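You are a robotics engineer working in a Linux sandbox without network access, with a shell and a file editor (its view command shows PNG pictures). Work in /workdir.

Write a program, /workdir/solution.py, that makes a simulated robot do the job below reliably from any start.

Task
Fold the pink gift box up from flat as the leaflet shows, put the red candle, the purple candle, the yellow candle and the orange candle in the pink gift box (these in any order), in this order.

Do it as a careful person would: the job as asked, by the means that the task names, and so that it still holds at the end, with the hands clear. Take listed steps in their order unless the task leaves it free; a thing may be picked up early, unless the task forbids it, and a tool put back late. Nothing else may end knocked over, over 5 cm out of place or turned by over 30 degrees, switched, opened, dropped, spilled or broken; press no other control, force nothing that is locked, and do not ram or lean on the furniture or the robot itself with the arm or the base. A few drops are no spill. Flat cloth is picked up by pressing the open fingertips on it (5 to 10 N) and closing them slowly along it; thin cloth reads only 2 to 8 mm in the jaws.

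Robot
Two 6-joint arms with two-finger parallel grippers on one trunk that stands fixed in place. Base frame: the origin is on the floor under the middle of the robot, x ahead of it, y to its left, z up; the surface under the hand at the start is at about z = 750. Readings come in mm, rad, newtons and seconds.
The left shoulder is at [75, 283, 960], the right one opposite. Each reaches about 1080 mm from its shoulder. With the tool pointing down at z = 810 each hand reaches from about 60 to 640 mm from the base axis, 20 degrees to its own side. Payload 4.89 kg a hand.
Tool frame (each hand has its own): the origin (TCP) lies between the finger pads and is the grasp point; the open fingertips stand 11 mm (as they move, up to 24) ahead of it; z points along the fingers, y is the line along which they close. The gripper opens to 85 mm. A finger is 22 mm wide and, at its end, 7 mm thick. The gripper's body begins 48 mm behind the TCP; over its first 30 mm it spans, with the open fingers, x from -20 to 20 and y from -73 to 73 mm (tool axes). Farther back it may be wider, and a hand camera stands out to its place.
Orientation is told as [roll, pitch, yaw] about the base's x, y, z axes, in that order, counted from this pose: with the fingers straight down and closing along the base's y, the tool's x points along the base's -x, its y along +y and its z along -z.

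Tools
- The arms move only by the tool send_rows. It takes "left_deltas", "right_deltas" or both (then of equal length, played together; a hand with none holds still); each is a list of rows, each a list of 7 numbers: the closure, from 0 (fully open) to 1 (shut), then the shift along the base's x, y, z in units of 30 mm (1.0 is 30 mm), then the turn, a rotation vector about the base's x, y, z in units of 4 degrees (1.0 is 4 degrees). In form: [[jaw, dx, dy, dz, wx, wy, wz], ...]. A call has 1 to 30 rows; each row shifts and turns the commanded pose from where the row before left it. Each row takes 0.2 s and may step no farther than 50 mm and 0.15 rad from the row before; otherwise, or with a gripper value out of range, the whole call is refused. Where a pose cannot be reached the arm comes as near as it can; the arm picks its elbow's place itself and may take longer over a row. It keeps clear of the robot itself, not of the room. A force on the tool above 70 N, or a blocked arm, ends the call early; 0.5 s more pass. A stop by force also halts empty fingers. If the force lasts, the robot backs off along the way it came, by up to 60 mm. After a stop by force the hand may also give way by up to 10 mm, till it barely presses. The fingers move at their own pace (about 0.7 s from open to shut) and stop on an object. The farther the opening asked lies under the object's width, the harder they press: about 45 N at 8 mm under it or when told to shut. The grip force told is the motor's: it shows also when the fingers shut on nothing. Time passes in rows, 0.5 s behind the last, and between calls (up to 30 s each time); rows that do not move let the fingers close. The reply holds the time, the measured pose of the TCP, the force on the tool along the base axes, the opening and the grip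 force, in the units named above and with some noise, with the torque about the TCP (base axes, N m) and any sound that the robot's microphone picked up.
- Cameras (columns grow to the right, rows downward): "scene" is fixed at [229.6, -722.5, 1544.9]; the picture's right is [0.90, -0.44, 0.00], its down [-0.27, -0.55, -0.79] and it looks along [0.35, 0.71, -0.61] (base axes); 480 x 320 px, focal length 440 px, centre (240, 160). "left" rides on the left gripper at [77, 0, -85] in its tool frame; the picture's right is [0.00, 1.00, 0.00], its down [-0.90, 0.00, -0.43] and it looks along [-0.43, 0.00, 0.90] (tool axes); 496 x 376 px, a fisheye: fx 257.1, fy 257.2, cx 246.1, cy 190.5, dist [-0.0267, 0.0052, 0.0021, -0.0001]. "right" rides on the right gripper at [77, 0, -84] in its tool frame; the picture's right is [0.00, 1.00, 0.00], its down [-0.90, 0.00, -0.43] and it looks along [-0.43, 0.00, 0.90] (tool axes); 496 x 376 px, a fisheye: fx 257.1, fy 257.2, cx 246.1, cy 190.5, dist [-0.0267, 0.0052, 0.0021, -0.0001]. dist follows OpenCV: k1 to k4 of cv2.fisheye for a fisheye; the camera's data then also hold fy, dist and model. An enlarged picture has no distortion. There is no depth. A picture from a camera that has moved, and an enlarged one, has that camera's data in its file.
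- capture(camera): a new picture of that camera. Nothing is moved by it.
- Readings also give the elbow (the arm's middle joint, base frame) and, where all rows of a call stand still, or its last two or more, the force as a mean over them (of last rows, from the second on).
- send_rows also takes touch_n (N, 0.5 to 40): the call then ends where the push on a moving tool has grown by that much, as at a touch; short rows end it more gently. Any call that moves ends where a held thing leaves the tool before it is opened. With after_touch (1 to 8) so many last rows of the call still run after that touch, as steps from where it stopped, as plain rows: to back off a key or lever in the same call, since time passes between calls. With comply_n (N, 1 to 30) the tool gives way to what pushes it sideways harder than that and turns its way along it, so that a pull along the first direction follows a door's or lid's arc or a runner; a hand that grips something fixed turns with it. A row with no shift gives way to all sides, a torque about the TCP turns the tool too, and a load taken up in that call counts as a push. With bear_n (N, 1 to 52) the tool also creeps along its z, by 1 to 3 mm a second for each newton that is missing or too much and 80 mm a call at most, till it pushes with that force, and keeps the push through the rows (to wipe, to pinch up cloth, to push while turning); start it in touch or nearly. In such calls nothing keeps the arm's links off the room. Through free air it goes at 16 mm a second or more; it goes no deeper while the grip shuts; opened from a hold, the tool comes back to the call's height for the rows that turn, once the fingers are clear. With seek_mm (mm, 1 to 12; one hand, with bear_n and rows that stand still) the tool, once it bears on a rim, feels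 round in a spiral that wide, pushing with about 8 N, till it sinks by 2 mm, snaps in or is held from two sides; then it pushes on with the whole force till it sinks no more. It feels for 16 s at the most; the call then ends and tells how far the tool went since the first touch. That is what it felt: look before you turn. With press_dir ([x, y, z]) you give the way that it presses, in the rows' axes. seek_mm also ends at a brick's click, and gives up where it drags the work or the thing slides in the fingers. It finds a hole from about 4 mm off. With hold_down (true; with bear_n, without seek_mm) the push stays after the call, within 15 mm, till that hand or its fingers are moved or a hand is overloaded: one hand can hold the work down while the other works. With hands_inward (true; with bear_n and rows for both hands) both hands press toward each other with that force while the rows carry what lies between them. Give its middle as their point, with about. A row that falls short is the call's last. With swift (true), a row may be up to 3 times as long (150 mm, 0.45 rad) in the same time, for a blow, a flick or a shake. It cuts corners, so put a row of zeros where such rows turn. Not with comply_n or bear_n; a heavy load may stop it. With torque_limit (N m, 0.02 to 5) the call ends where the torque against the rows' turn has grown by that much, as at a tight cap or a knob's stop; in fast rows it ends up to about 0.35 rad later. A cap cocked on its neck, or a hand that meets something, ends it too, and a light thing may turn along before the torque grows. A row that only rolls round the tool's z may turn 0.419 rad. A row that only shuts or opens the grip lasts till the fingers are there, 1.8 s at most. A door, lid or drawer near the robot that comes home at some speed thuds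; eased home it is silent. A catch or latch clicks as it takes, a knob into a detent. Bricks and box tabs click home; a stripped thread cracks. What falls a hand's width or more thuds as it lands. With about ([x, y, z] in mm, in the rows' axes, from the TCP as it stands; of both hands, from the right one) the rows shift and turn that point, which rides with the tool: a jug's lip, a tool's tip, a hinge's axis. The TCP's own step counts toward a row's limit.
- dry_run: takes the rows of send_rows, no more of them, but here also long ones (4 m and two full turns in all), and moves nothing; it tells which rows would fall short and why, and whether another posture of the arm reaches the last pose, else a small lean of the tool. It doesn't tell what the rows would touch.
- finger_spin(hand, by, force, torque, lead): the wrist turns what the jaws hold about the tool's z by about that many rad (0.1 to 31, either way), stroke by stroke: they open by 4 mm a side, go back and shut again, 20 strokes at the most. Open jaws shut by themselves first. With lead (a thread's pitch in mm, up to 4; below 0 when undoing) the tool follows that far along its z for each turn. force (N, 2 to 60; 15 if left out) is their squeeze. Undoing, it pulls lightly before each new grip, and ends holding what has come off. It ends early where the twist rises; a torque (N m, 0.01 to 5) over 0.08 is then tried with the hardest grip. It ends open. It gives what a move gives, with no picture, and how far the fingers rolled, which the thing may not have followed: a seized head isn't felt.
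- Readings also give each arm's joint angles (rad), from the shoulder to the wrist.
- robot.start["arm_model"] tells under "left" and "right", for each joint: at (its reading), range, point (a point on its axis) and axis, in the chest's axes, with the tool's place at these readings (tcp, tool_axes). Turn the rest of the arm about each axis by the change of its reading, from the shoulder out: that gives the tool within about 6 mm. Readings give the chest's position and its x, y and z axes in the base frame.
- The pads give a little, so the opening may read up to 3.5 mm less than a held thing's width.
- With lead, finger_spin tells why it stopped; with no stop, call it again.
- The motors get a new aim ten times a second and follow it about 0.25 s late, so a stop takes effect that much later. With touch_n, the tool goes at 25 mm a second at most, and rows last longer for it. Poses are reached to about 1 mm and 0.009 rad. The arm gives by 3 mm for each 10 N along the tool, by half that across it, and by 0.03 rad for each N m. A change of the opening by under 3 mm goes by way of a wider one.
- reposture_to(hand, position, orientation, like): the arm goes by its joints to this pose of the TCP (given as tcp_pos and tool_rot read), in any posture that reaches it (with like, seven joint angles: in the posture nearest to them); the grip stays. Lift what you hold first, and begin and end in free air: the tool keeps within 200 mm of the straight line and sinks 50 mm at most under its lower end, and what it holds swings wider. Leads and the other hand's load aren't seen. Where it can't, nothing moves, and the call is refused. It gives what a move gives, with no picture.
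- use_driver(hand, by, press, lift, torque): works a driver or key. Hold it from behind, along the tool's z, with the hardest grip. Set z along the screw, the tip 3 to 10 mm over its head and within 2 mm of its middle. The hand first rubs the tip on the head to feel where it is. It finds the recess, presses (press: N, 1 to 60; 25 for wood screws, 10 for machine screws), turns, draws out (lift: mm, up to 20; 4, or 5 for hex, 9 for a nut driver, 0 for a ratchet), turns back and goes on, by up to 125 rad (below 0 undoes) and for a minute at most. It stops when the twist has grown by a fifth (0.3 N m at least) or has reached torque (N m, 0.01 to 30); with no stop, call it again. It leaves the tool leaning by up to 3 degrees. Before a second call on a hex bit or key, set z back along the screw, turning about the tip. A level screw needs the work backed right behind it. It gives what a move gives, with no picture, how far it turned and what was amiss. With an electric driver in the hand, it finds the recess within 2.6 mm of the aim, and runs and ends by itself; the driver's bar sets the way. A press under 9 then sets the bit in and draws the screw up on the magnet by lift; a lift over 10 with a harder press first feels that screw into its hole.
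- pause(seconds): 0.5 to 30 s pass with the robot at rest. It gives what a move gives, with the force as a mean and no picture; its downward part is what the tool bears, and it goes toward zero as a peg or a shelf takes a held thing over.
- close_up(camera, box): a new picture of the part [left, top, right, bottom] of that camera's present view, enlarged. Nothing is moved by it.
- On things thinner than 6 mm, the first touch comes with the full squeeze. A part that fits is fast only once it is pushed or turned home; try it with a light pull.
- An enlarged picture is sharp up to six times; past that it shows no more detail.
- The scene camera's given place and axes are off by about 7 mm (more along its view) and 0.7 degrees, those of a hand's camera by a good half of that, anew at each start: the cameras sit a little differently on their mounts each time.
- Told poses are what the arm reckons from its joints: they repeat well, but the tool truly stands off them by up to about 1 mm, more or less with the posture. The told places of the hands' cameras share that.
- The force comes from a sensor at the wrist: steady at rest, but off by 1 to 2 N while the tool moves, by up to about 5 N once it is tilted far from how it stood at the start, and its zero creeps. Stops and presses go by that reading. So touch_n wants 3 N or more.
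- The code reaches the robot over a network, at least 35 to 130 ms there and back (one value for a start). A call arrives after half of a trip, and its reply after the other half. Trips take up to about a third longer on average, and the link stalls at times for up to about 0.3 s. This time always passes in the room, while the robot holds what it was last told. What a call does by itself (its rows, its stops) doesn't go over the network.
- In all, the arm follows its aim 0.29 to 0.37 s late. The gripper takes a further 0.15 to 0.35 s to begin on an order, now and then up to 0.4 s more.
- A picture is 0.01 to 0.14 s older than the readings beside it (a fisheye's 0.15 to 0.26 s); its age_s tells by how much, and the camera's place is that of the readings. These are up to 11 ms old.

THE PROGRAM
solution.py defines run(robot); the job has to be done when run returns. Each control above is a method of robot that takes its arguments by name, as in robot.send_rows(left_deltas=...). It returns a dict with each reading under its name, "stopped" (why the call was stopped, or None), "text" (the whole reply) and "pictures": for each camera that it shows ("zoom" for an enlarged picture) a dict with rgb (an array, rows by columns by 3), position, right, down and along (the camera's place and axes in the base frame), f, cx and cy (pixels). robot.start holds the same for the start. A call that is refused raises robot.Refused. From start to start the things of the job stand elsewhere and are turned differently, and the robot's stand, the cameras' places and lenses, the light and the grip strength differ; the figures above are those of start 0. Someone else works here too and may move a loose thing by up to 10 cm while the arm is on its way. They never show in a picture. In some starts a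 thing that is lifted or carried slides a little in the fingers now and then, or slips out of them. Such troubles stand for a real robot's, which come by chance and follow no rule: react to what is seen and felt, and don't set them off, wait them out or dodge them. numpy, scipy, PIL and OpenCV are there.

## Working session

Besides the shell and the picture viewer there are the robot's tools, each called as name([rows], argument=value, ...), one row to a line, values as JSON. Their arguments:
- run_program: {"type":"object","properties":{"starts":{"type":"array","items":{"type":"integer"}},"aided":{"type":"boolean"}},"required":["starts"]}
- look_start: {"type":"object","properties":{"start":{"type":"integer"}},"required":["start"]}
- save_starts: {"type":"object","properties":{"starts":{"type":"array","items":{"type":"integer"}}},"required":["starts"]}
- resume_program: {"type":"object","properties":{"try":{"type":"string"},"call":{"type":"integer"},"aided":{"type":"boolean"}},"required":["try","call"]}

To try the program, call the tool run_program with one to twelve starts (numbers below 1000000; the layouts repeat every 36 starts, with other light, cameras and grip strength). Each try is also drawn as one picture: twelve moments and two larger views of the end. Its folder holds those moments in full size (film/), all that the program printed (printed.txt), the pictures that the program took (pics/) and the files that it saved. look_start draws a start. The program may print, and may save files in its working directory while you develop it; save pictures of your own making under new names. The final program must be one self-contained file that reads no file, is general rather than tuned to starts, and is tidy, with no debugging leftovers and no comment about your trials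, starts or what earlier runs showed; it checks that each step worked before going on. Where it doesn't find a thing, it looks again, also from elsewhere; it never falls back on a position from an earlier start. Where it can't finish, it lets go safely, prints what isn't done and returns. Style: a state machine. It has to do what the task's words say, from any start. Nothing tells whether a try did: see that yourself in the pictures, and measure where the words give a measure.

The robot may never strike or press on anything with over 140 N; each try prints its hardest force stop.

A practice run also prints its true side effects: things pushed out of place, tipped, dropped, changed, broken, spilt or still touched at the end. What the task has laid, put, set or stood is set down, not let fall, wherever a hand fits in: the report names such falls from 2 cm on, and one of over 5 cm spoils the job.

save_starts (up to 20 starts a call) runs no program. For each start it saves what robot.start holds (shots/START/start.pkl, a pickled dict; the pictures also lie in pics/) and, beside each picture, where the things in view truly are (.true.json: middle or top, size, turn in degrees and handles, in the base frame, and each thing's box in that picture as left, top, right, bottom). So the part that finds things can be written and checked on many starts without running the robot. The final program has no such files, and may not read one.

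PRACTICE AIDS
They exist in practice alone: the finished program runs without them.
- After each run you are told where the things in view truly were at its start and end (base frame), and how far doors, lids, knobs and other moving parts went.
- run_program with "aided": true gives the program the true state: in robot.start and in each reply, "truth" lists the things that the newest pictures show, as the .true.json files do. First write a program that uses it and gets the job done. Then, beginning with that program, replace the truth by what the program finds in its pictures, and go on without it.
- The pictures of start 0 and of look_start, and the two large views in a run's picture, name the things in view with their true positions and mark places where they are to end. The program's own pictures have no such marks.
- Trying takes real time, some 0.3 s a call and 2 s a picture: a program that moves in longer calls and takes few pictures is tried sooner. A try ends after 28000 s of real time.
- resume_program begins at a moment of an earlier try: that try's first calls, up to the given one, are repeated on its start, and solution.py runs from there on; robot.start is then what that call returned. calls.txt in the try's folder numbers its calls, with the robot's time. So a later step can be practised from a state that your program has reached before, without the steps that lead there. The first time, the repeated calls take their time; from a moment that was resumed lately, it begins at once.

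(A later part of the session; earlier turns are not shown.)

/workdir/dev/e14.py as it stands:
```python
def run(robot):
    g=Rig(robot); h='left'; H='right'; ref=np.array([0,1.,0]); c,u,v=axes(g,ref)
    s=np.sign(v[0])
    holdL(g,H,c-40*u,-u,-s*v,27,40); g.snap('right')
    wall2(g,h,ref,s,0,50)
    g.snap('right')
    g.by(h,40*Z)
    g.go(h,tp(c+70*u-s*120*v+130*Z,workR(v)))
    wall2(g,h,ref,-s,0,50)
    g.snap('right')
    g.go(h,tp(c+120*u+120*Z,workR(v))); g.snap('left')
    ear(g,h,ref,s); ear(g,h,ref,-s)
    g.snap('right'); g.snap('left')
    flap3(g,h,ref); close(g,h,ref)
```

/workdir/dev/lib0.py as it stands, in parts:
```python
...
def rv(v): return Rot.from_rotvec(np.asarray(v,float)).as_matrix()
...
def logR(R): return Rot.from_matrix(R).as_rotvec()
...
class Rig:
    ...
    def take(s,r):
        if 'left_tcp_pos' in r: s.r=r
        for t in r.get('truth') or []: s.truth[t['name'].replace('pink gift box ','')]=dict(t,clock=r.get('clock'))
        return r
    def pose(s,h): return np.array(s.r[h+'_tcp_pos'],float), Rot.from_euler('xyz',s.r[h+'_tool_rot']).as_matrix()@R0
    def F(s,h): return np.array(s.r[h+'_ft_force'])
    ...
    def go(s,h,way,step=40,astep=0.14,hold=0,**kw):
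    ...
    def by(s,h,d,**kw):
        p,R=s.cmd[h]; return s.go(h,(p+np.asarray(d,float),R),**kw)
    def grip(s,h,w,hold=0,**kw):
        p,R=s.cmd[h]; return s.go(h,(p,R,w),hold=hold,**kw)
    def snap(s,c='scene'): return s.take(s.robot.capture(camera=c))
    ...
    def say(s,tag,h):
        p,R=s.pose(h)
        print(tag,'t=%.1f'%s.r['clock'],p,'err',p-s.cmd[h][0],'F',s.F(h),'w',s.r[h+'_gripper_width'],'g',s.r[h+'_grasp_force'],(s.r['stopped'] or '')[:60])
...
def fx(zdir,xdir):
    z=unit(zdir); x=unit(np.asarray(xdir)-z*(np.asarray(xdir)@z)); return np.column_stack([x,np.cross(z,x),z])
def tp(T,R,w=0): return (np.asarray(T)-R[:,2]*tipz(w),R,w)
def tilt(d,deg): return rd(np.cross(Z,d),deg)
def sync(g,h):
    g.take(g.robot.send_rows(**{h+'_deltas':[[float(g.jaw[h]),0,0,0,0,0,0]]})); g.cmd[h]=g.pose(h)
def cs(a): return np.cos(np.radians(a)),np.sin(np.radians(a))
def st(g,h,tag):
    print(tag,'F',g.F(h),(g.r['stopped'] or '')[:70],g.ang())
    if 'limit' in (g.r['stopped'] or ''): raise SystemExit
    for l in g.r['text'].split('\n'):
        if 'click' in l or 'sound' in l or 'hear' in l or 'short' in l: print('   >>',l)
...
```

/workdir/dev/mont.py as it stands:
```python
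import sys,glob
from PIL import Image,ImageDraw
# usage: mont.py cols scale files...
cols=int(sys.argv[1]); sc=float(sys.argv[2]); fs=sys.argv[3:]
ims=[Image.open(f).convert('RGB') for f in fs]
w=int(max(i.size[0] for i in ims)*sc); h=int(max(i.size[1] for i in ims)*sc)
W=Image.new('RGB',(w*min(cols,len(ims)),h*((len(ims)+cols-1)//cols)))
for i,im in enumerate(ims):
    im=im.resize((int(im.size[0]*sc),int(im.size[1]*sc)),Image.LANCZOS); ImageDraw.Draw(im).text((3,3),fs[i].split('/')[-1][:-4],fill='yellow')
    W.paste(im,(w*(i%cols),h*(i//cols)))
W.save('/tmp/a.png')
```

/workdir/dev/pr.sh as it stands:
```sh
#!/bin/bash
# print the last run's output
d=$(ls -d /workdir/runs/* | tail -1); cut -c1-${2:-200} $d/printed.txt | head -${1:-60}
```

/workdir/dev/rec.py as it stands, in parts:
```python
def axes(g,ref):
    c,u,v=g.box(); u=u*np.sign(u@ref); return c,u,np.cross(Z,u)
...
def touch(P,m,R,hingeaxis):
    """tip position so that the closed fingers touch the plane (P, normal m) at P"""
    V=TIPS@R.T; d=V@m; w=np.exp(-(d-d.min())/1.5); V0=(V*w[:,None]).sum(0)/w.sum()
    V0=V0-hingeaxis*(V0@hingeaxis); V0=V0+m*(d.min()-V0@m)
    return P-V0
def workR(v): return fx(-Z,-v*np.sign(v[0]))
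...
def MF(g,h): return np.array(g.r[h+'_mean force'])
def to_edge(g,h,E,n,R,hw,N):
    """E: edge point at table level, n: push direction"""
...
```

```bash
cd /workdir; dev/pr.sh 36; echo; head -30 runs/022_start3/printed.txt | cut -c1-200; python3 dev/mont.py 3 1.0 $(ls runs/029_start3/pics/*right.png | head -3) runs/029_start3/film/0[1-3]*.png
```

```text
hold t=6.4 [478.5 149.  774.3] err [0. 0. 0.] F [-8.  -7.8 39.1] w 0.0 g 25.1 
table 0.0 [-0.8 -0.5  0.8]
  f 4.7 at 0.6 z 0.5
  f 12.8 at 1.5 z 1.2
f14 F [12.1 -3.1 -2.4]  box [496.0, 197.0, 751.0] -109.0 t0 | bw=14.2
f32 F [0.4 0.1 0.1]  box [496.0, 197.0, 751.0] -109.0 t0 | bw=2.7
f52 F [ 0.5  0.4 -0.4]  box [496.0, 197.0, 751.0] -109.0 t0 | bw=2.8
up F [-0.2 -0.4  0. ]  box [496.0, 198.0, 751.0] -109.0 t0 | bw=2.8
over F [-0.1  0.1 -0.3]  box [496.0, 198.0, 751.0] -109.0 t0 | bw=2.8
wait F [-0.4  0.4 -0.6]  box [497.0, 198.0, 751.0] -109.0 t0 | bw=2.8
done F [-0.5 -0.1 -0.6]  box [497.0, 198.0, 751.0] -109.0 t0 | bw=2.8
table -0.1 [-0.1 -0.6 -0.3]
  f 1.5 at 0.1 z 0.0
  f 13.5 at 0.6 z 0.1
f14 F [-10.6   6.3  -2.4]  box [497.0, 198.0, 751.0] -109.0 t0 | bw=2.8 fw=12.2
f32 F [ 0.1 -0.1 -0.8]  box [497.0, 198.0, 751.0] -110.0 t0 | bw=2.8 fw=2.9
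f52 F [-0.3 -0.3  0. ]  box [497.0, 198.0, 751.0] -110.0 t0 | bw=2.8 fw=2.9
up F [-0.3 -0.1  0.2]  box [497.0, 198.0, 751.0] -110.0 t0 | bw=2.8 fw=2.9
over F [ 0.  -0.5  0.5]  box [497.0, 198.0, 751.0] -110.0 t0 | bw=2.8 fw=2.9
wait F [-0.4  0.3  0.6]  box [498.0, 198.0, 751.0] -110.0 t0 | bw=2.8 fw=2.9
done F [0.4 0.  0.2]  box [498.0, 198.0, 751.0] -110.0 t0 | bw=2.8 fw=2.9
ear-8 F [ 0.2 -0.8 -0.6]  box [498.0, 198.0, 751.0] -110.0 t0 | bw=2.8 fw=2.9
ear28 F [ 0.4  0.  -0.6]  box [498.0, 198.0, 751.0] -110.0 t0 | bw=2.8 fw=2.9
ear64 F [-0.2  0.   0.1]  box [498.0, 198.0, 751.0] -110.0 t0 | bw=2.8 fw=2.9
ear100 F [-0.3  0.  -0.5]  box [498.0, 198.0, 751.0] -110.0 t0 | bw=2.8 fw=2.9
earover F [ 0.  -0.3 -0.3]  box [498.0, 198.0, 751.0] -110.0 t0 | bw=2.8 fw=2.9
wait F [0.1 0.4 0. ]  box [498.0, 198.0, 751.0] -109.0 t0 | bw=2.8 fw=2.9
eardone F [ 0.2  0.3 -0.7]  box [498.0, 198.0, 751.0] -109.0 t0 | bw=2.8 fw=2.9
ear-8 F [-0.1  0.  -0.6]  box [498.0, 198.0, 751.0] -109.0 t0 | bw=2.9 fw=2.9
ear28 F [-0.8  0.2 -0.8]  box [498.0, 198.0, 751.0] -109.0 t0 | bw=2.9 fw=2.9
ear64 F [-0.1 -0.2 -0.5]  box [498.0, 198.0, 751.0] -109.0 t0 | bw=2.9 fw=2.9
ear100 F [-0.4  0.4 -0.4]  box [498.0, 198.0, 751.0] -109.0 t0 | bw=2.9 fw=2.9
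earover F [ 0.3  0.5 -0.4]  box [498.0, 198.0, 751.0] -109.0 t0 | bw=2.9 fw=2.9
wait F [-0.1  0.7 -0.6]  box [498.0, 198.0, 751.0] -109.0 t0 | bw=2.9 fw=2.9
eardone F [ 0.2 -0.1 -0.7]  box [498.0, 198.0, 751.0] -109.0 t0 | bw=2.9 fw=2.9
table 0.7 [-0.6  0.4  0. ]

hold t=6.3 [475.8 141.4 773.5] err [0. 0. 0.] F [-7.1 -4.8 40.8] w 0.0 g 25.1 
table 750.1999999999999
edge t=18.7 [608.8 140.4 774.8] err [0. 0. 0.] F [1.2 0.3 0.7] w 0.0 g 24.9 stopped in row 11 (left hand): the force on the tool changed
-51.85566773688321
load t=20.4 [607.2 141.  776.1] err [0. 0. 0.] F [10.6 -5.2 -0.8] w 0.0 g 25.1 
[-6.6 -4.  40.5]
lift1 F [ 0.6  0.3 -0.1]  box [496.0, 197.0, 751.0] -109.0 t0 | bw=15.5
free F [-0.5  0.  -0.5]  box [496.0, 197.0, 751.0] -109.0 t0 | bw=15.5
second F [ 3.8 -3.6 -0.5]  box [496.0, 197.0, 751.0] -109.0 t0 | bw=27.5
second F [ 5.3 -1.1 -0.8]  box [496.0, 197.0, 751.0] -109.0 t0 | bw=49.7
second F [ 3.5 -2.1  2.1]  box [496.0, 197.0, 751.0] -109.0 t0 | bw=87.2
over F [ 7.2 -3.1  2.5]  box [496.0, 197.0, 751.0] -109.0 t0 | bw=137.9 lbe=-6.4 rbe=-6.4
wait F [ 6.8 -2.7  3. ]  box [496.0, 197.0, 751.0] -109.0 t0 | bw=138 lbe=-7.1 rbe=-7.1
done F [-0.4  0.2 -0.3]  box [496.0, 197.0, 751.0] -109.0 t0 | bw=80.9
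table 749.6999999999999
edge t=60.8 [372.5 223.6 773.9] err [0. 0. 0.] F [-2.5  1.7 -0.5] w 0.0 g 25.2 stopped in row 11 (left hand): the force on the tool changed
-51.931656995076004
load t=62.5 [373.9 222.9 774.2] err [0. 0. 0.] F [-11.8   4.5   2.8] w 0.0 g 25.1 
[-3.9 -2.6 39.1]
lift1 F [0.2 0.1 0. ]  box [497.0, 197.0, 751.0] -109.0 t0 | bw=80.9 fw=13.2
free F [-0.1  0.  -0.2]  box [497.0, 197.0, 751.0] -109.0 t0 | bw=80.9 fw=13.2
second F [-7.7  3.5  1.3]  box [497.0, 197.0, 751.0] -109.0 t0 | bw=80.9 fw=23.5
second F [-7.5  4.6  2.9]  box [497.0, 197.0, 751.0] -109.0 t0 | bw=80.9 fw=50.5
second F [-3.5  1.7  2.2]  box [497.0, 197.0, 751.0] -109.0 t0 | bw=80.9 fw=88
over F [-9.3  2.6  3. ]  box [498.0, 197.0, 751.0] -110.0 t0 | bw=80.9 fw=138.6 lfe=-7.8 rfe=-7.8
wait F [-7.6  2.3  2.8]  box [498.0, 197.0, 751.0] -110.0 t0 | bw=80.9 fw=138.7 lfe=-8.6 rfe=-8.6
done F [ 0.1 -0.2 -0.3]  box [498.0, 197.0, 751.0] -110.0 t0 | bw=80.9 fw=81.3
ear-8 F [ 0.1  0.  -0.2]  box [498.0, 197.0, 751.0] -110.0 t0 | bw=80.9 fw=81.3 lbe=3.1
ear28 F [ 1.1 -0.3 -1.2]  box [498.0, 197.0, 751.0] -110.0 t0 | bw=89.7 fw=81.3 lbe=22
ear64 F [ 0.8  0.  -0.6]  box [498.0, 197.0, 751.0] -110.0 t0 | bw=90.2 fw=81.3 lbe=60
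```

View /tmp/a.png

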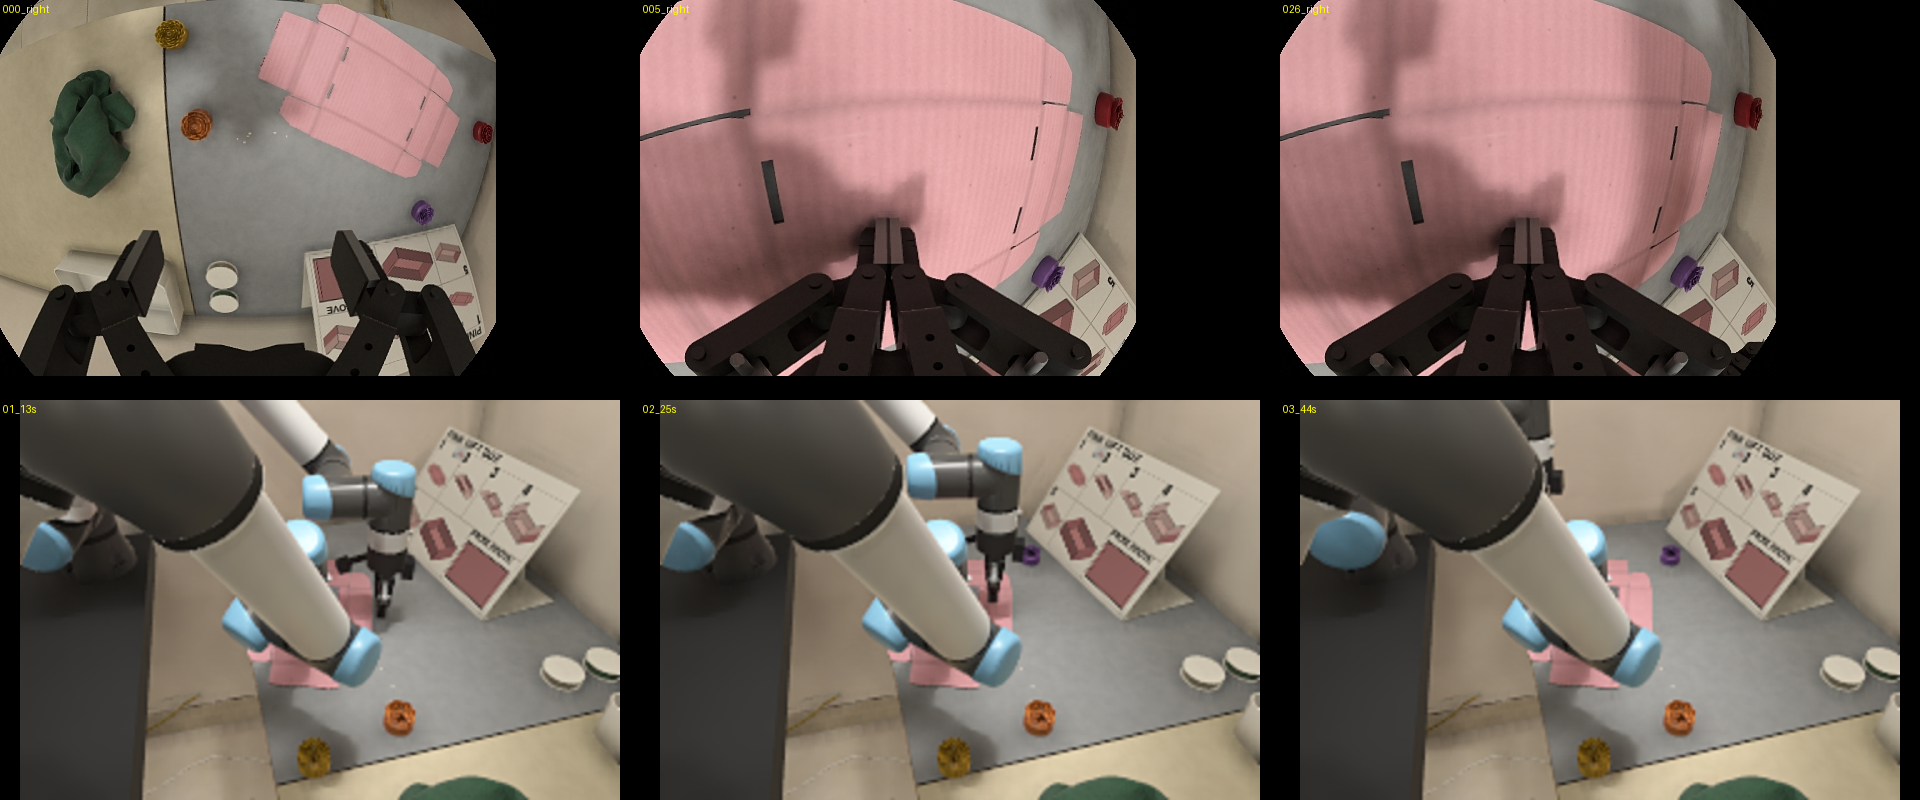

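```bash
cd /workdir; head -8 runs/029_start3/calls.txt | cut -c1-200; cat > dev/e15.py <<'EOF'
def first(g,h,ref,s,du,N,top=40):
    c,u,v=axes(g,ref); n=-s*v; o=c-66.5*n+du*u+1.4*Z
    R=fx(-Z,n*np.sign(-n[0]))
    g.go(h,tp(o-60*n+130*Z,R))
    to_edge(g,h,o-53.4*n-1.4*Z,n,R,11,N)
    p=g.cmd[h][0]; r0=53.4-N/2.9
    P=lambda f,r=r0:(p-(r*cs(f)[0]-r0)*n+r*cs(f)[1]*Z,R)
    g.go(h,[P(f) for f in range(4,top+1,4)]); st(g,h,'top'); print(g.F('right'))
    g.grip(h,0,hold=5); st(g,h,'held')
    g.go(h,P(top,70),step=10); st(g,h,'free'); g.by(h,60*Z); st(g,h,'free')
def firstpad(g,h,ref,s,du,N,top=40):
    c,u,v=axes(g,ref); n=-s*v; o=c-66.5*n+du*u+1.4*Z
    w=70; R=tilt(-n,3.5)@fx(-Z,u); y=R[:,1]*np.sign(R[:,1]@n)
    T=lambda P:tp(P+y*w/2,R,w)
    E=o-53.4*n-1.4*Z; S=E-7*n
    g.go(h,T(S+130*Z)); g.go(h,T(S+6*Z),step=20); g.go(h,T(S-1.0*Z),step=2,hold=3); g.say('table',h)
    g.go(h,[T(S-.2*Z),T(E+1.5*n-.2*Z)],step=2,hold=3)
    for i in range(4):
        f=-MF(g,h)@n; g.say('  f %.1f'%f,h)
        if f>N-1.5: break
        g.by(h,n*(N-f)/2.7,step=1.5,hold=3)
    p=g.cmd[h][0]; r0=53.4-N/2.9
    P=lambda f,r=r0:(p-(r*cs(f)[0]-r0)*n+r*cs(f)[1]*Z,R)
    g.go(h,[P(f) for f in range(4,top+1,4)]); st(g,h,'top'); print(g.F('right'))
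    g.grip(h,w,hold=5); st(g,h,'held')
    g.go(h,P(top,70),step=10); st(g,h,'free'); g.by(h,60*Z); st(g,h,'free')
def run(robot):
    g=Rig(robot); g.jaw={'left':0,'right':1}; g.snap('right'); h='left'; H='right'; ref=np.array([0,1.,0]); c,u,v=axes(g,ref)
    s=np.sign(v[0])
    first(g,h,ref,s,-10,20)
    g.go(h,tp(c+90*u+130*Z,workR(v)))
    firstpad(g,h,ref,-s,30,12)
EOF
cat dev/lib0.py dev/rec.py dev/e15.py > solution.py
```

```text
1 2.3 s send_rows
2 4.3 s send_rows
3 6.4 s send_rows
4 6.4 s capture
5 9.7 s send_rows
6 11.2 s send_rows
7 13.2 s send_rows
8 15.7 s send_rows
```

resume_program(try="029_start3", call=3, aided=true)

```text
start 3: the program ran to its end; ended at 48 s after 22 calls; force stops 0; side effects: gift box is still touched; picture: runs/030_start3/film.png
truly, at the start (base frame, mm): pink gift box middle [496.0, 197.0, 751.0], turned -110.0 degrees; red candle middle [525.0, 496.0, 769.0], turned -157.0 degrees; pink gift box inside top [500.0, 195.0, 753.0], turned -110.0 degrees; purple candle middle [725.0, 350.0, 769.0], turned 96.0 degrees; yellow candle middle [408.0, -153.0, 769.0], turned 86.0 degrees; orange candle middle [556.0, -116.0, 769.0], turned -178.0 degrees; pink gift box left front ear middle [451.0, 345.0, 751.0], turned to 0.0 degrees (shut 90.0, open 0.0); pink gift box left outer wall middle [538.0, 314.0, 751.0], turned to 0.0 degrees (shut 90.0, open 0.0); pink gift box left wall top middle [548.0, 342.0, 751.0], turned to 0.0 degrees (shut 90.0, open 0.0); pink gift box left inner wall middle [558.0, 370.0, 751.0], turned to 0.0 degrees (shut 90.0, open 0.0); pink gift box front wall middle [408.0, 228.0, 751.0], turned to 0.0 degrees (shut 90.0, open 0.0); pink gift box right back ear middle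 [541.0, 49.0, 751.0], turned to 0.0 degrees (shut 90.0, open 0.0); pink gift box right inner wall middle [434.0, 23.0, 751.0], turned to 0.0 degrees (shut 90.0, open 0.0); pink gift box right wall top middle [444.0, 51.0, 751.0], turned to 0.0 degrees (shut 90.0, open 0.0); pink gift box right outer wall middle [454.0, 79.0, 751.0], turned to 0.0 degrees (shut 90.0, open 0.0); pink gift box left back ear middle [624.0, 283.0, 751.0], turned to 0.0 degrees (shut 90.0, open 0.0)
truly, at the end (base frame, mm): pink gift box middle [497.0, 198.0, 751.0], turned -110.0 degrees; red candle middle [525.0, 496.0, 769.0], turned -157.0 degrees; pink gift box inside top [501.0, 197.0, 753.0], turned -110.0 degrees; purple candle middle [725.0, 350.0, 769.0], turned 96.0 degrees; yellow candle middle [408.0, -153.0, 769.0], turned 86.0 degrees; orange candle middle [556.0, -116.0, 769.0], turned -178.0 degrees; pink gift box right outer wall middle [455.0, 80.0, 751.0], turned to 0.1 degrees (shut 90.0, open 0.0); pink gift box right wall top middle [445.0, 52.0, 752.0], turned to -0.0 degrees (shut 90.0, open 0.0); pink gift box back wall middle [584.0, 167.0, 759.0], turned to 16.2 degrees (shut 90.0, open 0.0); pink gift box front wall middle [409.0, 229.0, 752.0], turned to 0.9 degrees (shut 90.0, open 0.0); pink gift box right back ear middle [541.0, 50.0, 759.0], turned to 0.0 degrees (shut 90.0, open 0.0); pink gift box right front ear middle [369.0, 111.0, 752.0], turned to 0.1 degrees (shut 90.0, open 0.0); pink gift box right inner wall middle [435.0, 24.0, 752.0], turned to -0.0 degrees (shut 90.0, open 0.0); pink gift box left front ear middle [453.0, 346.0, 752.0], turned to 0.0 degrees (shut 90.0, open 0.0); pink gift box left outer wall middle [539.0, 316.0, 752.0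], turned to 0.2 degrees (shut 90.0, open 0.0); pink gift box left wall top middle [549.0, 344.0, 752.0], turned to -0.0 degrees (shut 90.0, open 0.0)
truly, parts that move: pink gift box left front ear turns from 90 (shut) to 0 (open) degrees: 0 at the start, 0 to 0 on the way, 0 at the end; pink gift box left outer wall turns from 90 (shut) to 0 (open) degrees: 0 at the start, 0 to 0.2 on the way, 0.2 at the end; pink gift box left wall top turns from 90 (shut) to 0 (open) degrees: 0 at the start, 0 to 0 on the way, -0 at the end; pink gift box left inner wall turns from 90 (shut) to 0 (open) degrees: 0 at the start, 0 to 0 on the way, 0 at the end; pink gift box front wall turns from 90 (shut) to 0 (open) degrees: 0 at the start, 0 to 0.9 on the way, 0.9 at the end; pink gift box right back ear turns from 90 (shut) to 0 (open) degrees: 0 at the start, 0 to 0 on the way, 0 at the end; pink gift box right inner wall turns from 90 (shut) to 0 (open) degrees: 0 at the start, 0 to 0 on the way, -0 at the end; pink gift box right wall top turns from 90 (shut) to 0 (open) degrees: 0 at the start, 0 to 0 on the way, -0 at the end
table -0.1 [-0.3  0.5  3.1]
  f 1.9 at 0.6 z 0.0
  f 19.7 at 1.4 z 1.0
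top F [16.2 -3.3  6.4]  box [496.0, 198.0, 751.0] -109.0 t0 | bw=39
[-7.8 -5.5 38.4]
held F [14.4 -3.5  7.1]  box [496.0, 198.0, 751.0] -109.0 t0 | bw=39
free F [-0.3  0.  -0.4]  box [496.0, 198.0, 751.0] -109.0 t0 | bw=16.2
free F [ 0.1 -0.3 -0.3]  box [496.0, 198.0, 751.0] -109.0 t0 | bw=16.2
table t=35.4 [418.7 256.9 768. ] err [0.8 0.3 0.4] F [-1.1  1.9  5. ] w 71.2 g 1.7 
  f 3.1 t=37.9 [425.6 254.2 767.9] err [-0.3  0.3 -0.5] F [-3.   0.7  5.3] w 71.6 g 3.3 
  f 9.2 t=39.7 [426.6 253.8 767.6] err [-2.4  1.  -0.8] F [-8.1  4.3  4.1] w 72.4 g 5.6 
  f 12.1 t=41.2 [427.3 253.8 767.2] err [-2.7  1.3 -1.2] F [-11.1   5.3   4.9] w 72.8 g 7.6 
top F [-0.3  0.2 -0.1]  box [497.0, 198.0, 751.0] -110.0 t0 | bw=16.2
[-3.8 -5.2 39.1]
held F [-0.5 -0.2  0. ]  box [497.0, 198.0, 751.0] -110.0 t0 | bw=16.2
free F [ 0.  -0.4 -0.4]  box [497.0, 198.0, 751.0] -110.0 t0 | bw=16.2
free F [-0.1  0.3 -1. ]  box [497.0, 198.0, 751.0] -110.0 t0 | bw=16.2
```

```bash
cd /workdir; cat > dev/rec2.py <<'EOF'

def to_edge(g,h,E,n,R,hw,N):
    S=E-(hw+7)*n
    g.go(h,tp(S+80*Z,R)); g.go(h,[tp(S+6*Z,R)],step=20,hold=3); f0=MF(g,h); g.cmd[h]=(g.pose(h)[0],R)
    g.go(h,tp(S-1.2*Z,R),step=2,hold=3)
    for i in range(3):
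        if MF(g,h)[2]-f0[2]>2: break
        g.by(h,-1.1*Z,hold=3)
    z0=g.pose(h)[0][2]; print('table %.1f'%(z0-774.2),MF(g,h)-f0)
    g.by(h,8.5*n+Z*((MF(g,h)-f0)[2]-2.5)/3.3,step=2,hold=3)
    for i in range(4):
        F=MF(g,h)-f0; f=-F@n; dz=g.pose(h)[0][2]-z0; print('  f %.1f'%f,'at %.1f z %.1f'%((g.pose(h)[0]-E)@n+hw,dz),F)
        if f>N-1.5: break
        g.by(h,(n-.15*Z)*(N-f)/2.7,step=1.5,hold=3)
def wall3(g,h,ref,s,du,du2,final=160,N=20,wait=6):
    c,u,v=axes(g,ref); n=-s*v; o=c-66.5*n+du*u+1.4*Z
    R=fx(-Z,n*np.sign(-n[0]))
    to_edge(g,h,o-53.4*n-1.4*Z,n,R,11,N)
    p=g.cmd[h][0]; r0=53.4-N/2.9
    P=lambda f,r=r0:(p-(r*cs(f)[0]-r0)*n+r*cs(f)[1]*Z,R)
    g.go(h,[P(f) for f in range(4,45,4)],hold=5); st(g,h,'top')
    g.go(h,P(36,75),step=10); st(g,h,'free')
    def second(a):
        d=np.interp(a,[8,14,30,60],[0,3.5,3.5,0])
        return o-((53.4-d)*cs(a)[0]+1.4*cs(a)[1]+11)*n+((53.4-d)*cs(a)[1]-np.interp(a,[45,90],[12,18]))*Z
    g.go(h,tp(second(14)-7*n,R),step=15); sync(g,h)
    g.go(h,[tp(second(a),R) for a in [*range(14,30,4),*range(32,60,6),*range(62,91,7)]]); st(g,h,'second')
    g.by(h,-16*n-5*Z); g.by(h,(du2-du)*u); o=o+(du2-du)*u
    at=lambda a,r: o-r*cs(a)[0]*n+r*cs(a)[1]*Z
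    m=lambda a:-cs(a)[1]*n-cs(a)[0]*Z
    pt=lambda a,r=40:touch(at(a,r)+1.4*m(a),m(a),R,u)
    g.go(h,[tp(pt(a),R) for a in list(range(80,final,6))+[final]],step=6,hold=2); st(g,h,'over')
    g.take(g.robot.pause(seconds=wait)); st(g,h,'wait')
    g.go(h,[tp(pt(a)+2*m(a),R) for a in range(final,70,-15)],step=12); g.by(h,50*Z); st(g,h,'done')
def flap3(g,h,ref):
    c,u,v=axes(g,ref)
    R=fx(-Z,u); o=c+98.3*u
    g.go(h,tp(o+110*u+110*Z,R))
    to_edge(g,h,o+111.2*u,-u,R,11,8)
    p=g.cmd[h][0]; x0=111.2-8/2.9
    P=lambda f,r:(p+(r*cs(f)[0]-52)*u+r*cs(f)[1]*Z,R)
    g.go(h,[P(f,52) for f in range(4,49,4)],hold=8); st(g,h,'f48')
    g.go(h,P(36,80),step=10); st(g,h,'free')
    P=lambda x,z:tp(o+(x+11)*u+z*Z,R)
    g.go(h,P(116,3),step=15); sync(g,h)
    g.go(h,[P(56.4+53*cs(f)[0],53*cs(f)[1]-12) for f in range(16,57,5)]); st(g,h,'curl')
    r=98.4; a0=28
    g.go(h,[P(r*cs(a0+a)[0],r*cs(a0+a)[1]-14) for a in range(4,37,4)]); st(g,h,'rot36')
    x,z=r*cs(a0+36)[0],r*cs(a0+36)[1]-14
    R2=workR(v); ax=logR(R2@R.T)
    g.go(h,[tp(o+(x+11*cs(a)[0]+13*cs(a)[1])*u+z*Z,rv(ax*a/90)@R) for a in range(6,91,6)]); st(g,h,'turned')
    Q=lambda x,z,w:tp(o+(x+w/2)*u+z*Z,R2,w)     # x: the inner finger's pad
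    x+=13
    g.go(h,[Q(x,z,w) for w in range(4,41,4)]); st(g,h,'opened'); g.snap('right')
    g.go(h,[Q(40,78,40),Q(24,82,40),Q(8,83,40),Q(-8,80,40),Q(-20,72,40)],step=5); st(g,h,'up'); g.snap('right')
    g.go(h,[Q(-26,62,40),Q(-27,54,40)],step=3); st(g,h,'flat'); g.snap('right')
EOF
sed -i 's/wall2(g,h,ref,s,0,50)/wall3(g,h,ref,s,-10,50)/; s/wall2(g,h,ref,-s,0,50)/wall3(g,h,ref,-s,-10,50)/' dev/e14.py
cat dev/lib0.py dev/rec.py dev/rec2.py dev/e14.py > solution.py
```

```text
(no output)
```

run_program(starts=[3], aided=true)

```text
start 3: the program ran to its end; ended at 187 s after 99 calls; force stops 1, the hardest at 70 N; side effects: gift box is still touched; picture: runs/031_start3/film.png
truly, at the start (base frame, mm): pink gift box middle [496.0, 197.0, 751.0], turned -110.0 degrees; red candle middle [525.0, 496.0, 769.0], turned -157.0 degrees; pink gift box inside top [500.0, 195.0, 753.0], turned -110.0 degrees; purple candle middle [725.0, 350.0, 769.0], turned 96.0 degrees; yellow candle middle [408.0, -153.0, 769.0], turned 86.0 degrees; orange candle middle [556.0, -116.0, 769.0], turned -178.0 degrees; pink gift box left front ear middle [451.0, 345.0, 751.0], turned to 0.0 degrees (shut 90.0, open 0.0); pink gift box left outer wall middle [538.0, 314.0, 751.0], turned to 0.0 degrees (shut 90.0, open 0.0); pink gift box left wall top middle [548.0, 342.0, 751.0], turned to 0.0 degrees (shut 90.0, open 0.0); pink gift box left inner wall middle [558.0, 370.0, 751.0], turned to 0.0 degrees (shut 90.0, open 0.0); pink gift box front wall middle [408.0, 228.0, 751.0], turned to 0.0 degrees (shut 90.0, open 0.0); pink gift box right back ear middle [541.0, 49.0, 751.0], turned to 0.0 degrees (shut 90.0, open 0.0); pink gift box right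 inner wall middle [434.0, 23.0, 751.0], turned to 0.0 degrees (shut 90.0, open 0.0); pink gift box right wall top middle [444.0, 51.0, 751.0], turned to 0.0 degrees (shut 90.0, open 0.0); pink gift box right outer wall middle [454.0, 79.0, 751.0], turned to 0.0 degrees (shut 90.0, open 0.0); pink gift box left back ear middle [624.0, 283.0, 751.0], turned to 0.0 degrees (shut 90.0, open 0.0)
truly, at the end (base frame, mm): pink gift box middle [493.0, 189.0, 751.0], turned -107.0 degrees; red candle middle [525.0, 496.0, 769.0], turned -157.0 degrees; pink gift box inside top [497.0, 188.0, 753.0], turned -107.0 degrees; purple candle middle [725.0, 350.0, 769.0], turned 96.0 degrees; yellow candle middle [408.0, -153.0, 769.0], turned 86.0 degrees; orange candle middle [556.0, -116.0, 769.0], turned -178.0 degrees; pink gift box back wall middle [561.0, 168.0, 778.0], turned to 80.4 degrees (shut 90.0, open 0.0); pink gift box right outer wall middle [457.0, 69.0, 752.0], turned to 0.2 degrees (shut 90.0, open 0.0); pink gift box left back ear middle [560.0, 267.0, 781.0], turned to 92.3 degrees (shut 90.0, open 0.0); pink gift box front wall middle [404.0, 216.0, 752.0], turned to 1.2 degrees (shut 90.0, open 0.0); pink gift box left outer wall middle [530.0, 309.0, 752.0], turned to 0.1 degrees (shut 90.0, open 0.0); pink gift box right back ear middle [535.0, 48.0, 775.0], turned to -19.6 degrees (shut 90.0, open 0.0); pink gift box right wall top middle [449.0, 41.0, 752.0], turned to -0.0 degrees (shut 90.0, open 0.0); pink gift box right front ear middle [370.0, 96.0, 752.0], turned to 0.3 degrees (shut 90.0, open 0.0); pink gift box left wall top middle [538.0, 337.0, 752.0], turned to -0.2 degrees (shut 90.0, open 0.0); pink gift box left inner wall middle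 [547.0, 365.0, 752.0], turned to -0.1 degrees (shut 90.0, open 0.0)
truly, parts that move: pink gift box left front ear turns from 90 (shut) to 0 (open) degrees: 0 at the start, 0 to 0.3 on the way, 0.3 at the end; pink gift box left outer wall turns from 90 (shut) to 0 (open) degrees: 0 at the start, 0 to 8.1 on the way, 0.1 at the end; pink gift box left wall top turns from 90 (shut) to 0 (open) degrees: 0 at the start, -0.2 to 12.9 on the way, -0.2 at the end; pink gift box left inner wall turns from 90 (shut) to 0 (open) degrees: 0 at the start, -0.1 to 12.2 on the way, -0.1 at the end; pink gift box front wall turns from 90 (shut) to 0 (open) degrees: 0 at the start, 0 to 1.4 on the way, 1.2 at the end; pink gift box right back ear turns from 90 (shut) to 0 (open) degrees: 0 at the start, -43 to 0 on the way, -19.6 at the end; pink gift box right inner wall turns from 90 (shut) to 0 (open) degrees: 0 at the start, 0 to 0 on the way, -0 at the end; pink gift box right wall top turns from 90 (shut) to 0 (open) degrees: 0 at the start, 0 to 0 on the way, -0 at the end
4.2 rbe=-19.7
ear100 F [ 0.5  0.3 -0.2]  box [496.0, 198.0, 751.0] -107.0 t0 | bw=80.4 lbe=94.2 rbe=-19.7
earover F [ 0.5  0.6 -0.4]  box [496.0, 198.0, 751.0] -107.0 t0 | bw=80.4 lbe=94.2 rbe=-19.7
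wait F [ 0.   0.2 -0.4]  box [496.0, 198.0, 751.0] -107.0 t0 | bw=80.4 lbe=94.2 rbe=-19.7
eardone F [-0.6  0.  -1.2]  box [496.0, 199.0, 751.0] -107.0 t0 | bw=80.4 lbe=94.2 rbe=-19.7
table -0.1 [-0.8 -0.2  5.2]
  f 4.3 at 0.9 z 0.1 [1.1 4.2 2.6]
  f 5.3 at 1.4 z 0.1 [1.1 5.3 2.3]
  f 7.0 at 2.5 z 0.1 [1.6 6.9 2.1]
f48 F [1.2 6.3 0.7]  box [493.0, 188.0, 751.0] -107.0 t0 | bw=80.4 lbe=94 liw=12.2 low=8.1 lwt=12.9 rbe=-19.7
free F [-0.7 -0.2 -0.3]  box [493.0, 189.0, 751.0] -107.0 t0 | bw=80.4 lbe=94 rbe=-19.7
curl F [-0.9  0.2 -0.5]  box [493.0, 189.0, 751.0] -107.0 t0 | bw=80.4 lbe=94 rbe=-19.7
rot36 F [-0.1  0.7 -0.7]  box [493.0, 189.0, 751.0] -107.0 t0 | bw=80.4 lbe=94 rbe=-19.6
turned F [ 0.5  0.5 -0.7]  box [493.0, 189.0, 751.0] -107.0 t0 | bw=80.4 lbe=94 rbe=-19.6
opened F [-0.2  0.2 -0.4]  box [493.0, 189.0, 751.0] -107.0 t0 | bw=80.4 lbe=94 rbe=-19.6
up F [ 0.2 -0.2 -0.2]  box [493.0, 189.0, 751.0] -107.0 t0 | bw=80.4 lbe=94 rbe=-19.6
flat F [-0.4  0.4 -0.6]  box [493.0, 189.0, 751.0] -107.0 t0 | bw=80.4 lbe=93.9 rbe=-19.6
d36 F [ 0.2  0.4 -0.3]  box [493.0, 189.0, 751.0] -107.0 t0 | bw=80.4 lbe=93.9 rbe=-19.6
d18 F [-0.4 -0.2 -0.7]  box [493.0, 189.0, 751.0] -107.0 t0 | bw=80.4 lbe=93.9 rbe=-19.6
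w20 F [ 0.  -0.1 -0.8]  box [493.0, 189.0, 751.0] -107.0 t0 | bw=80.4 lbe=93.9 rbe=-19.6
 t=178.8 [519.2 276.5 791.9] err [-0.4  0.6 -0.4] F [ 0.  -0.1 -0.8] w 20.0 g 0.1 
w16 F [ 0.5  0.2 -0.4]  box [493.0, 189.0, 751.0] -107.0 t0 | bw=80.4 lbe=93.9 rbe=-19.6
 t=180.0 [520.4 277.2 791.9] err [ 0.4 -0.  -0.6] F [ 0.5  0.2 -0.4] w 16.0 g 0.1 
w12 F [-0.1  0.4 -0.8]  box [493.0, 189.0, 751.0] -107.0 t0 | bw=80.4 lbe=93.9 rbe=-19.6
 t=181.2 [520.7 278.8 791.8] err [ 0.3  0.3 -0.7] F [-0.1  0.4 -0.8] w 12.0 g 0.1 
w8 F [ 0.1  0.  -0.2]  box [493.0, 189.0, 751.0] -107.0 t0 | bw=80.4 lbe=92.4 rbe=-19.6
 t=183.1 [521.1 280.6 792.2] err [ 0.4  0.8 -0.3] F [ 0.1  0.  -0.2] w 8.0 g 0.1 
end F [-0.4  0.1 -0.4]  box [493.0, 189.0, 751.0] -107.0 t0 | bw=80.4 lbe=92.3 rbe=-19.6
clock: 186.4
left_tcp_pos: [520.4, 280.3, 861.6]
left_tool_rot: [0.003, -0.002, -0.3]
left_ft_force: [-0.4, 0.1, -0.4]
left_moment: [-0.02, -0.07, -0.02]
left_gripper_width: 24.0
left_grasp_force: 0.1
left_joint angles: [0.014, 0.192, 0.0, 2.152, 2.346, 1.574, -0.284]
left_elbow: [141.1, 411.9, 1377
```

```bash
cd /workdir; dev/pr.sh 50
```

```text
hold t=6.3 [478.2 148.8 774.1] err [0. 0. 0.] F [-8.3 -8.2 38.8] w 0.0 g 25.5 
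table 0.0 [-0.  -1.1  2.9]
  f 1.4 at 0.4 z -0.1 [1.7 0.6 2.7]
  f 18.3 at 1.3 z 0.2 [17.1 -6.7  1.3]
  f 20.8 at 1.6 z 0.3 [19.4 -7.4  2.9]
top F [16.7 -3.7  9. ]  box [495.0, 198.0, 751.0] -109.0 t0 | bw=40.8
free F [-0.4 -0.5  0.1]  box [495.0, 198.0, 751.0] -109.0 t0 | bw=16.8
second F [ 3.2 -2.   1. ]  box [495.0, 198.0, 751.0] -109.0 t0 | bw=87.9
over F [ 6.7 -5.3 14.7]  box [495.0, 198.0, 751.0] -109.0 t0 | bw=146.7 lbe=-27 rbe=-27
wait F [ 4.1 -1.3 11. ]  box [495.0, 199.0, 751.0] -109.0 t0 | bw=150.4 lbe=-43 rbe=-43
done F [-0.1 -0.2 -0.4]  box [496.0, 199.0, 751.0] -109.0 t0 | bw=88 lbe=-19.8 rbe=-19.8
table -0.2 [0.3 1.2 5.1]
  f 4.3 at 0.4 z -0.2 [-4.   1.4  2.8]
  f 20.9 at 2.4 z 0.1 [-19.4   7.8  10.5]
top F [-0.3 -0.5 -0.5]  box [499.0, 197.0, 751.0] -110.0 t0 | bw=87.8 lbe=-19.7 rbe=-19.7
free F [-0.1 -0.5  0.5]  box [499.0, 197.0, 751.0] -110.0 t0 | bw=87.8 lbe=-19.7 rbe=-19.7
second F [-0.7  0.3 -0.1]  box [500.0, 197.0, 751.0] -110.0 t0 | bw=87.8 lbe=-19.7 rbe=-19.7
over F [ 0.3 -0.1  0. ]  box [500.0, 197.0, 751.0] -110.0 t0 | bw=87.8 lbe=-19.7? rbe=-19.7
wait F [0.5 0.2 0.2]  box [500.0, 197.0, 751.0] -110.0 t0 | bw=87.8 lbe=-19.7? rbe=-19.7
done F [-0.4 -0.4 -0.6]  box [500.0, 197.0, 751.0] -110.0 t0 | bw=87.8 lbe=-19.7? rbe=-19.7
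ear-8 F [ 0.8  0.3 -0.2]  box [500.0, 197.0, 751.0] -110.0 t0 | bw=87.8 lbe=-7 rbe=-19.7
ear28 F [ 0.8 -0.6 -0.8]  box [499.0, 198.0, 751.0] -109.0 t0 | bw=91.4 lbe=19.9 rbe=-19.7
ear64 F [ 1.   0.7 -0.5]  box [497.0, 199.0, 751.0] -107.0 t0 | bw=92 lbe=56.3 rbe=-19.7
ear100 F [0.4 1.1 0.2]  box [496.0, 198.0, 751.0] -107.0 t0 | bw=91.9 lbe=97.4 rbe=-19.7
earover F [-0.4  0.6 -0.3]  box [496.0, 198.0, 751.0] -107.0 t0 | bw=80.5 lbe=159.9 rbe=-19.7
wait F [-0.4  0.6  0.1]  box [496.0, 198.0, 751.0] -107.0 t0 | bw=80.5 lbe=159.8 rbe=-19.7
eardone F [-0.1 -0.2 -1.2]  box [496.0, 198.0, 751.0] -107.0 t0 | bw=80.4 lbe=94.2 rbe=-19.7
ear-8 F [0.1 0.1 0.3]  box [496.0, 198.0, 751.0] -107.0 t0 | bw=80.4 lbe=94.2? rbe=-19.7
ear28 F [-0.8  0.8 -1. ]  box [496.0, 198.0, 751.0] -107.0 t0 | bw=80.4 lbe=94.2 rbe=-19.7
ear64 F [-0.2  0.3 -1. ]  box [496.0, 198.0, 751.0] -107.0 t0 | bw=80.4 lbe=94.2 rbe=-19.7
ear100 F [ 0.5  0.3 -0.2]  box [496.0, 198.0, 751.0] -107.0 t0 | bw=80.4 lbe=94.2 rbe=-19.7
earover F [ 0.5  0.6 -0.4]  box [496.0, 198.0, 751.0] -107.0 t0 | bw=80.4 lbe=94.2 rbe=-19.7
wait F [ 0.   0.2 -0.4]  box [496.0, 198.0, 751.0] -107.0 t0 | bw=80.4 lbe=94.2 rbe=-19.7
eardone F [-0.6  0.  -1.2]  box [496.0, 199.0, 751.0] -107.0 t0 | bw=80.4 lbe=94.2 rbe=-19.7
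table -0.1 [-0.8 -0.2  5.2]
  f 4.3 at 0.9 z 0.1 [1.1 4.2 2.6]
  f 5.3 at 1.4 z 0.1 [1.1 5.3 2.3]
  f 7.0 at 2.5 z 0.1 [1.6 6.9 2.1]
f48 F [1.2 6.3 0.7]  box [493.0, 188.0, 751.0] -107.0 t0 | bw=80.4 lbe=94 liw=12.2 low=8.1 lwt=12.9 rbe=-19.7
free F [-0.7 -0.2 -0.3]  box [493.0, 189.0, 751.0] -107.0 t0 | bw=80.4 lbe=94 rbe=-19.7
curl F [-0.9  0.2 -0.5]  box [493.0, 189.0, 751.0] -107.0 t0 | bw=80.4 lbe=94 rbe=-19.7
rot36 F [-0.1  0.7 -0.7]  box [493.0, 189.0, 751.0] -107.0 t0 | bw=80.4 lbe=94 rbe=-19.6
turned F [ 0.5  0.5 -0.7]  box [493.0, 189.0, 751.0] -107.0 t0 | bw=80.4 lbe=94 rbe=-19.6
opened F [-0.2  0.2 -0.4]  box [493.0, 189.0, 751.0] -107.0 t0 | bw=80.4 lbe=94 rbe=-19.6
up F [ 0.2 -0.2 -0.2]  box [493.0, 189.0, 751.0] -107.0 t0 | bw=80.4 lbe=94 rbe=-19.6
flat F [-0.4  0.4 -0.6]  box [493.0, 189.0, 751.0] -107.0 t0 | bw=80.4 lbe=93.9 rbe=-19.6
d36 F [ 0.2  0.4 -0.3]  box [493.0, 189.0, 751.0] -107.0 t0 | bw=80.4 lbe=93.9 rbe=-19.6
d18 F [-0.4 -0.2 -0.7]  box [493.0, 189.0, 751.0] -107.0 t0 | bw=80.4 lbe=93.9 rbe=-19.6
w20 F [ 0.  -0.1 -0.8]  box [493.0, 189.0, 751.0] -107.0 t0 | bw=80.4 lbe=93.9 rbe=-19.6
 t=178.8 [519.2 276.5 791.9] err [-0.4  0.6 -0.4] F [ 0.  -0.1 -0.8] w 20.0 g 0.1 
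```

```bash
cd /workdir; head -36 runs/031_start3/calls.txt | cut -c1-260; python3 dev/mont.py 3 1.0 $(ls runs/031_start3/pics/*right.png | head -4 | tail -3) runs/031_start3/film/0[2-4]*.png
```

```text
1 2.3 s send_rows
2 4.3 s send_rows
3 6.3 s send_rows
4 6.4 s capture
5 8.9 s send_rows
6 11.8 s send_rows
7 14.0 s send_rows
8 16.2 s send_rows
9 18.5 s send_rows
10 19.9 s send_rows
11 23.8 s send_rows
12 25.0 s send_rows
13 26.4 s send_rows
14 27.3 s send_rows
15 30.7 s send_rows
16 31.6 s send_rows
17 32.6 s send_rows
18 36.9 s send_rows
19 43.4 s pause
20 45.3 s send_rows
21 46.3 s send_rows
22 46.4 s capture
23 47.2 s send_rows
24 49.1 s send_rows
25 50.3 s send_rows
26 52.4 s send_rows
27 54.4 s send_rows
28 55.9 s send_rows
29 58.1 s send_rows
30 59.8 s send_rows
31 63.6 s send_rows
32 65.7 s send_rows
33 67.0 s send_rows
34 67.8 s send_rows
35 71.2 s send_rows
36 72.1 s send_rows
```

View /tmp/a.png

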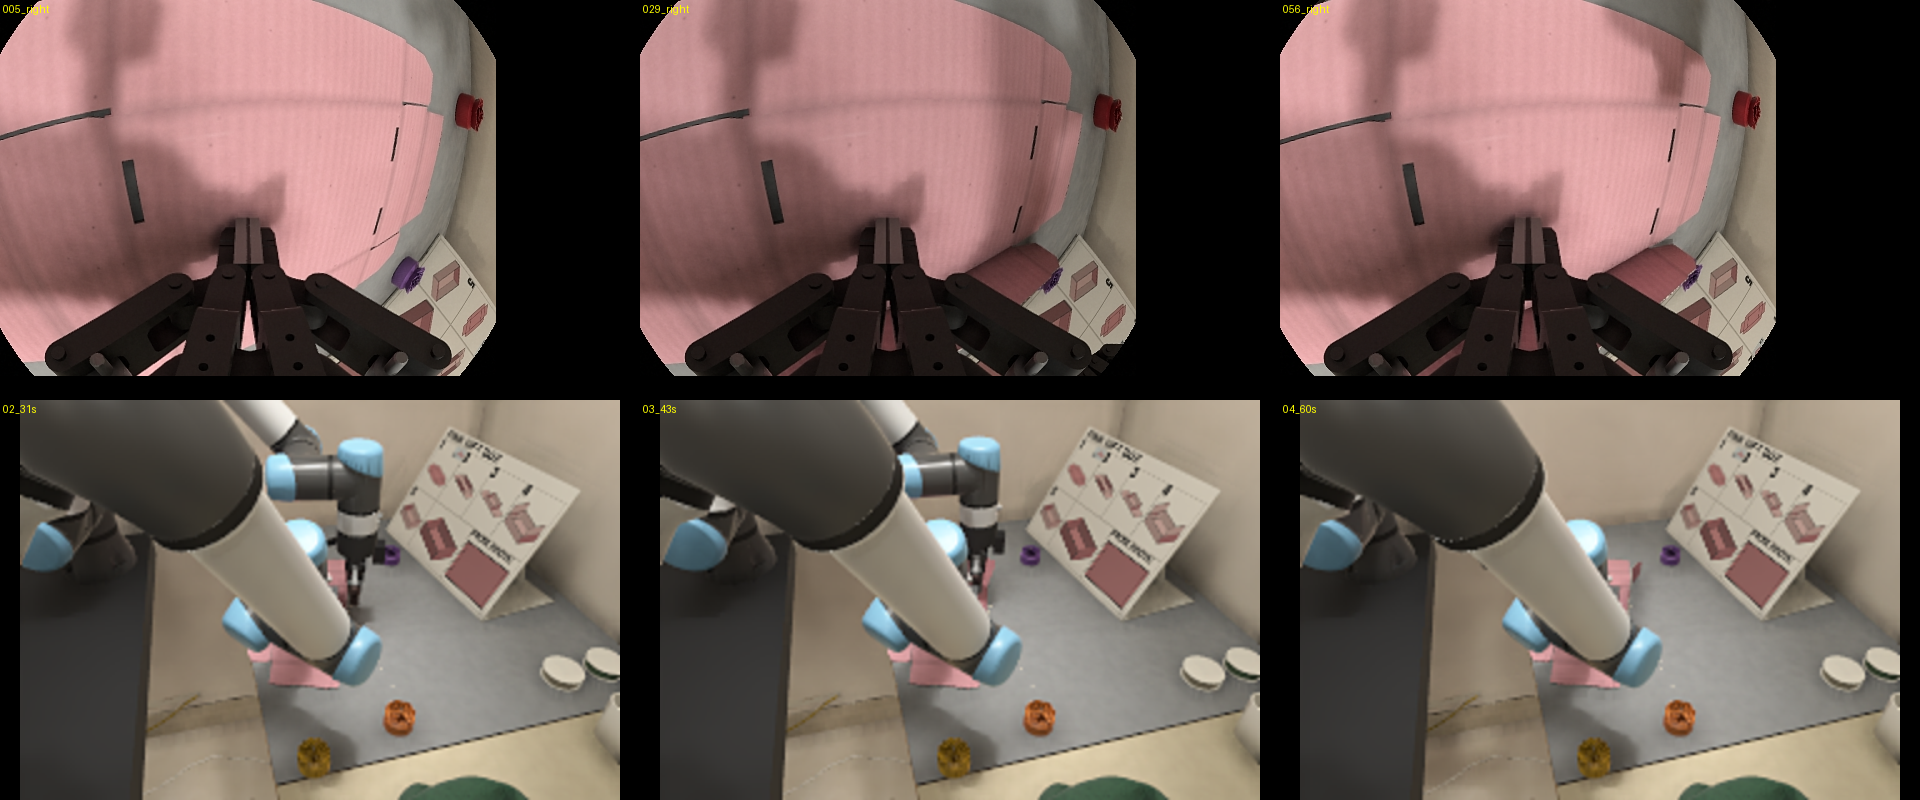

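```bash
cd /workdir; python3 - <<'EOF'
s=open('dev/lib0.py').read()
s=s.replace("        if 'left_tcp_pos' in r: s.r=r\n","""        if 'left_tcp_pos' in r: s.r=r
        if getattr(s,'verb',0) and 'left_tcp_pos' in r: print('      t',r['clock'],'L',s.F('left'),'R',s.F('right'),s.pose('right')[0],r.get('right_still pressing with'),r.get('stopped'))
        elif r.get('stopped'): print('      STOP t',r['clock'],r['stopped'])
""")
open('dev/lib0.py','w').write(s)
EOF
cat > dev/e16.py <<'EOF'
def run(robot):
    g=Rig(robot); g.jaw={'left':1,'right':1}; g.verb=1; g.snap('right'); h='left'; H='right'; ref=np.array([0,1.,0]); c,u,v=axes(g,ref)
    s=np.sign(v[0])
    g.by(h,40*Z)
    g.go(h,tp(c+70*u-s*120*v+130*Z,workR(v)))
    wall3(g,h,ref,-s,-10,50)
EOF
cat dev/lib0.py dev/rec.py dev/rec2.py dev/e16.py > solution.py
```

```text
(no output)
```

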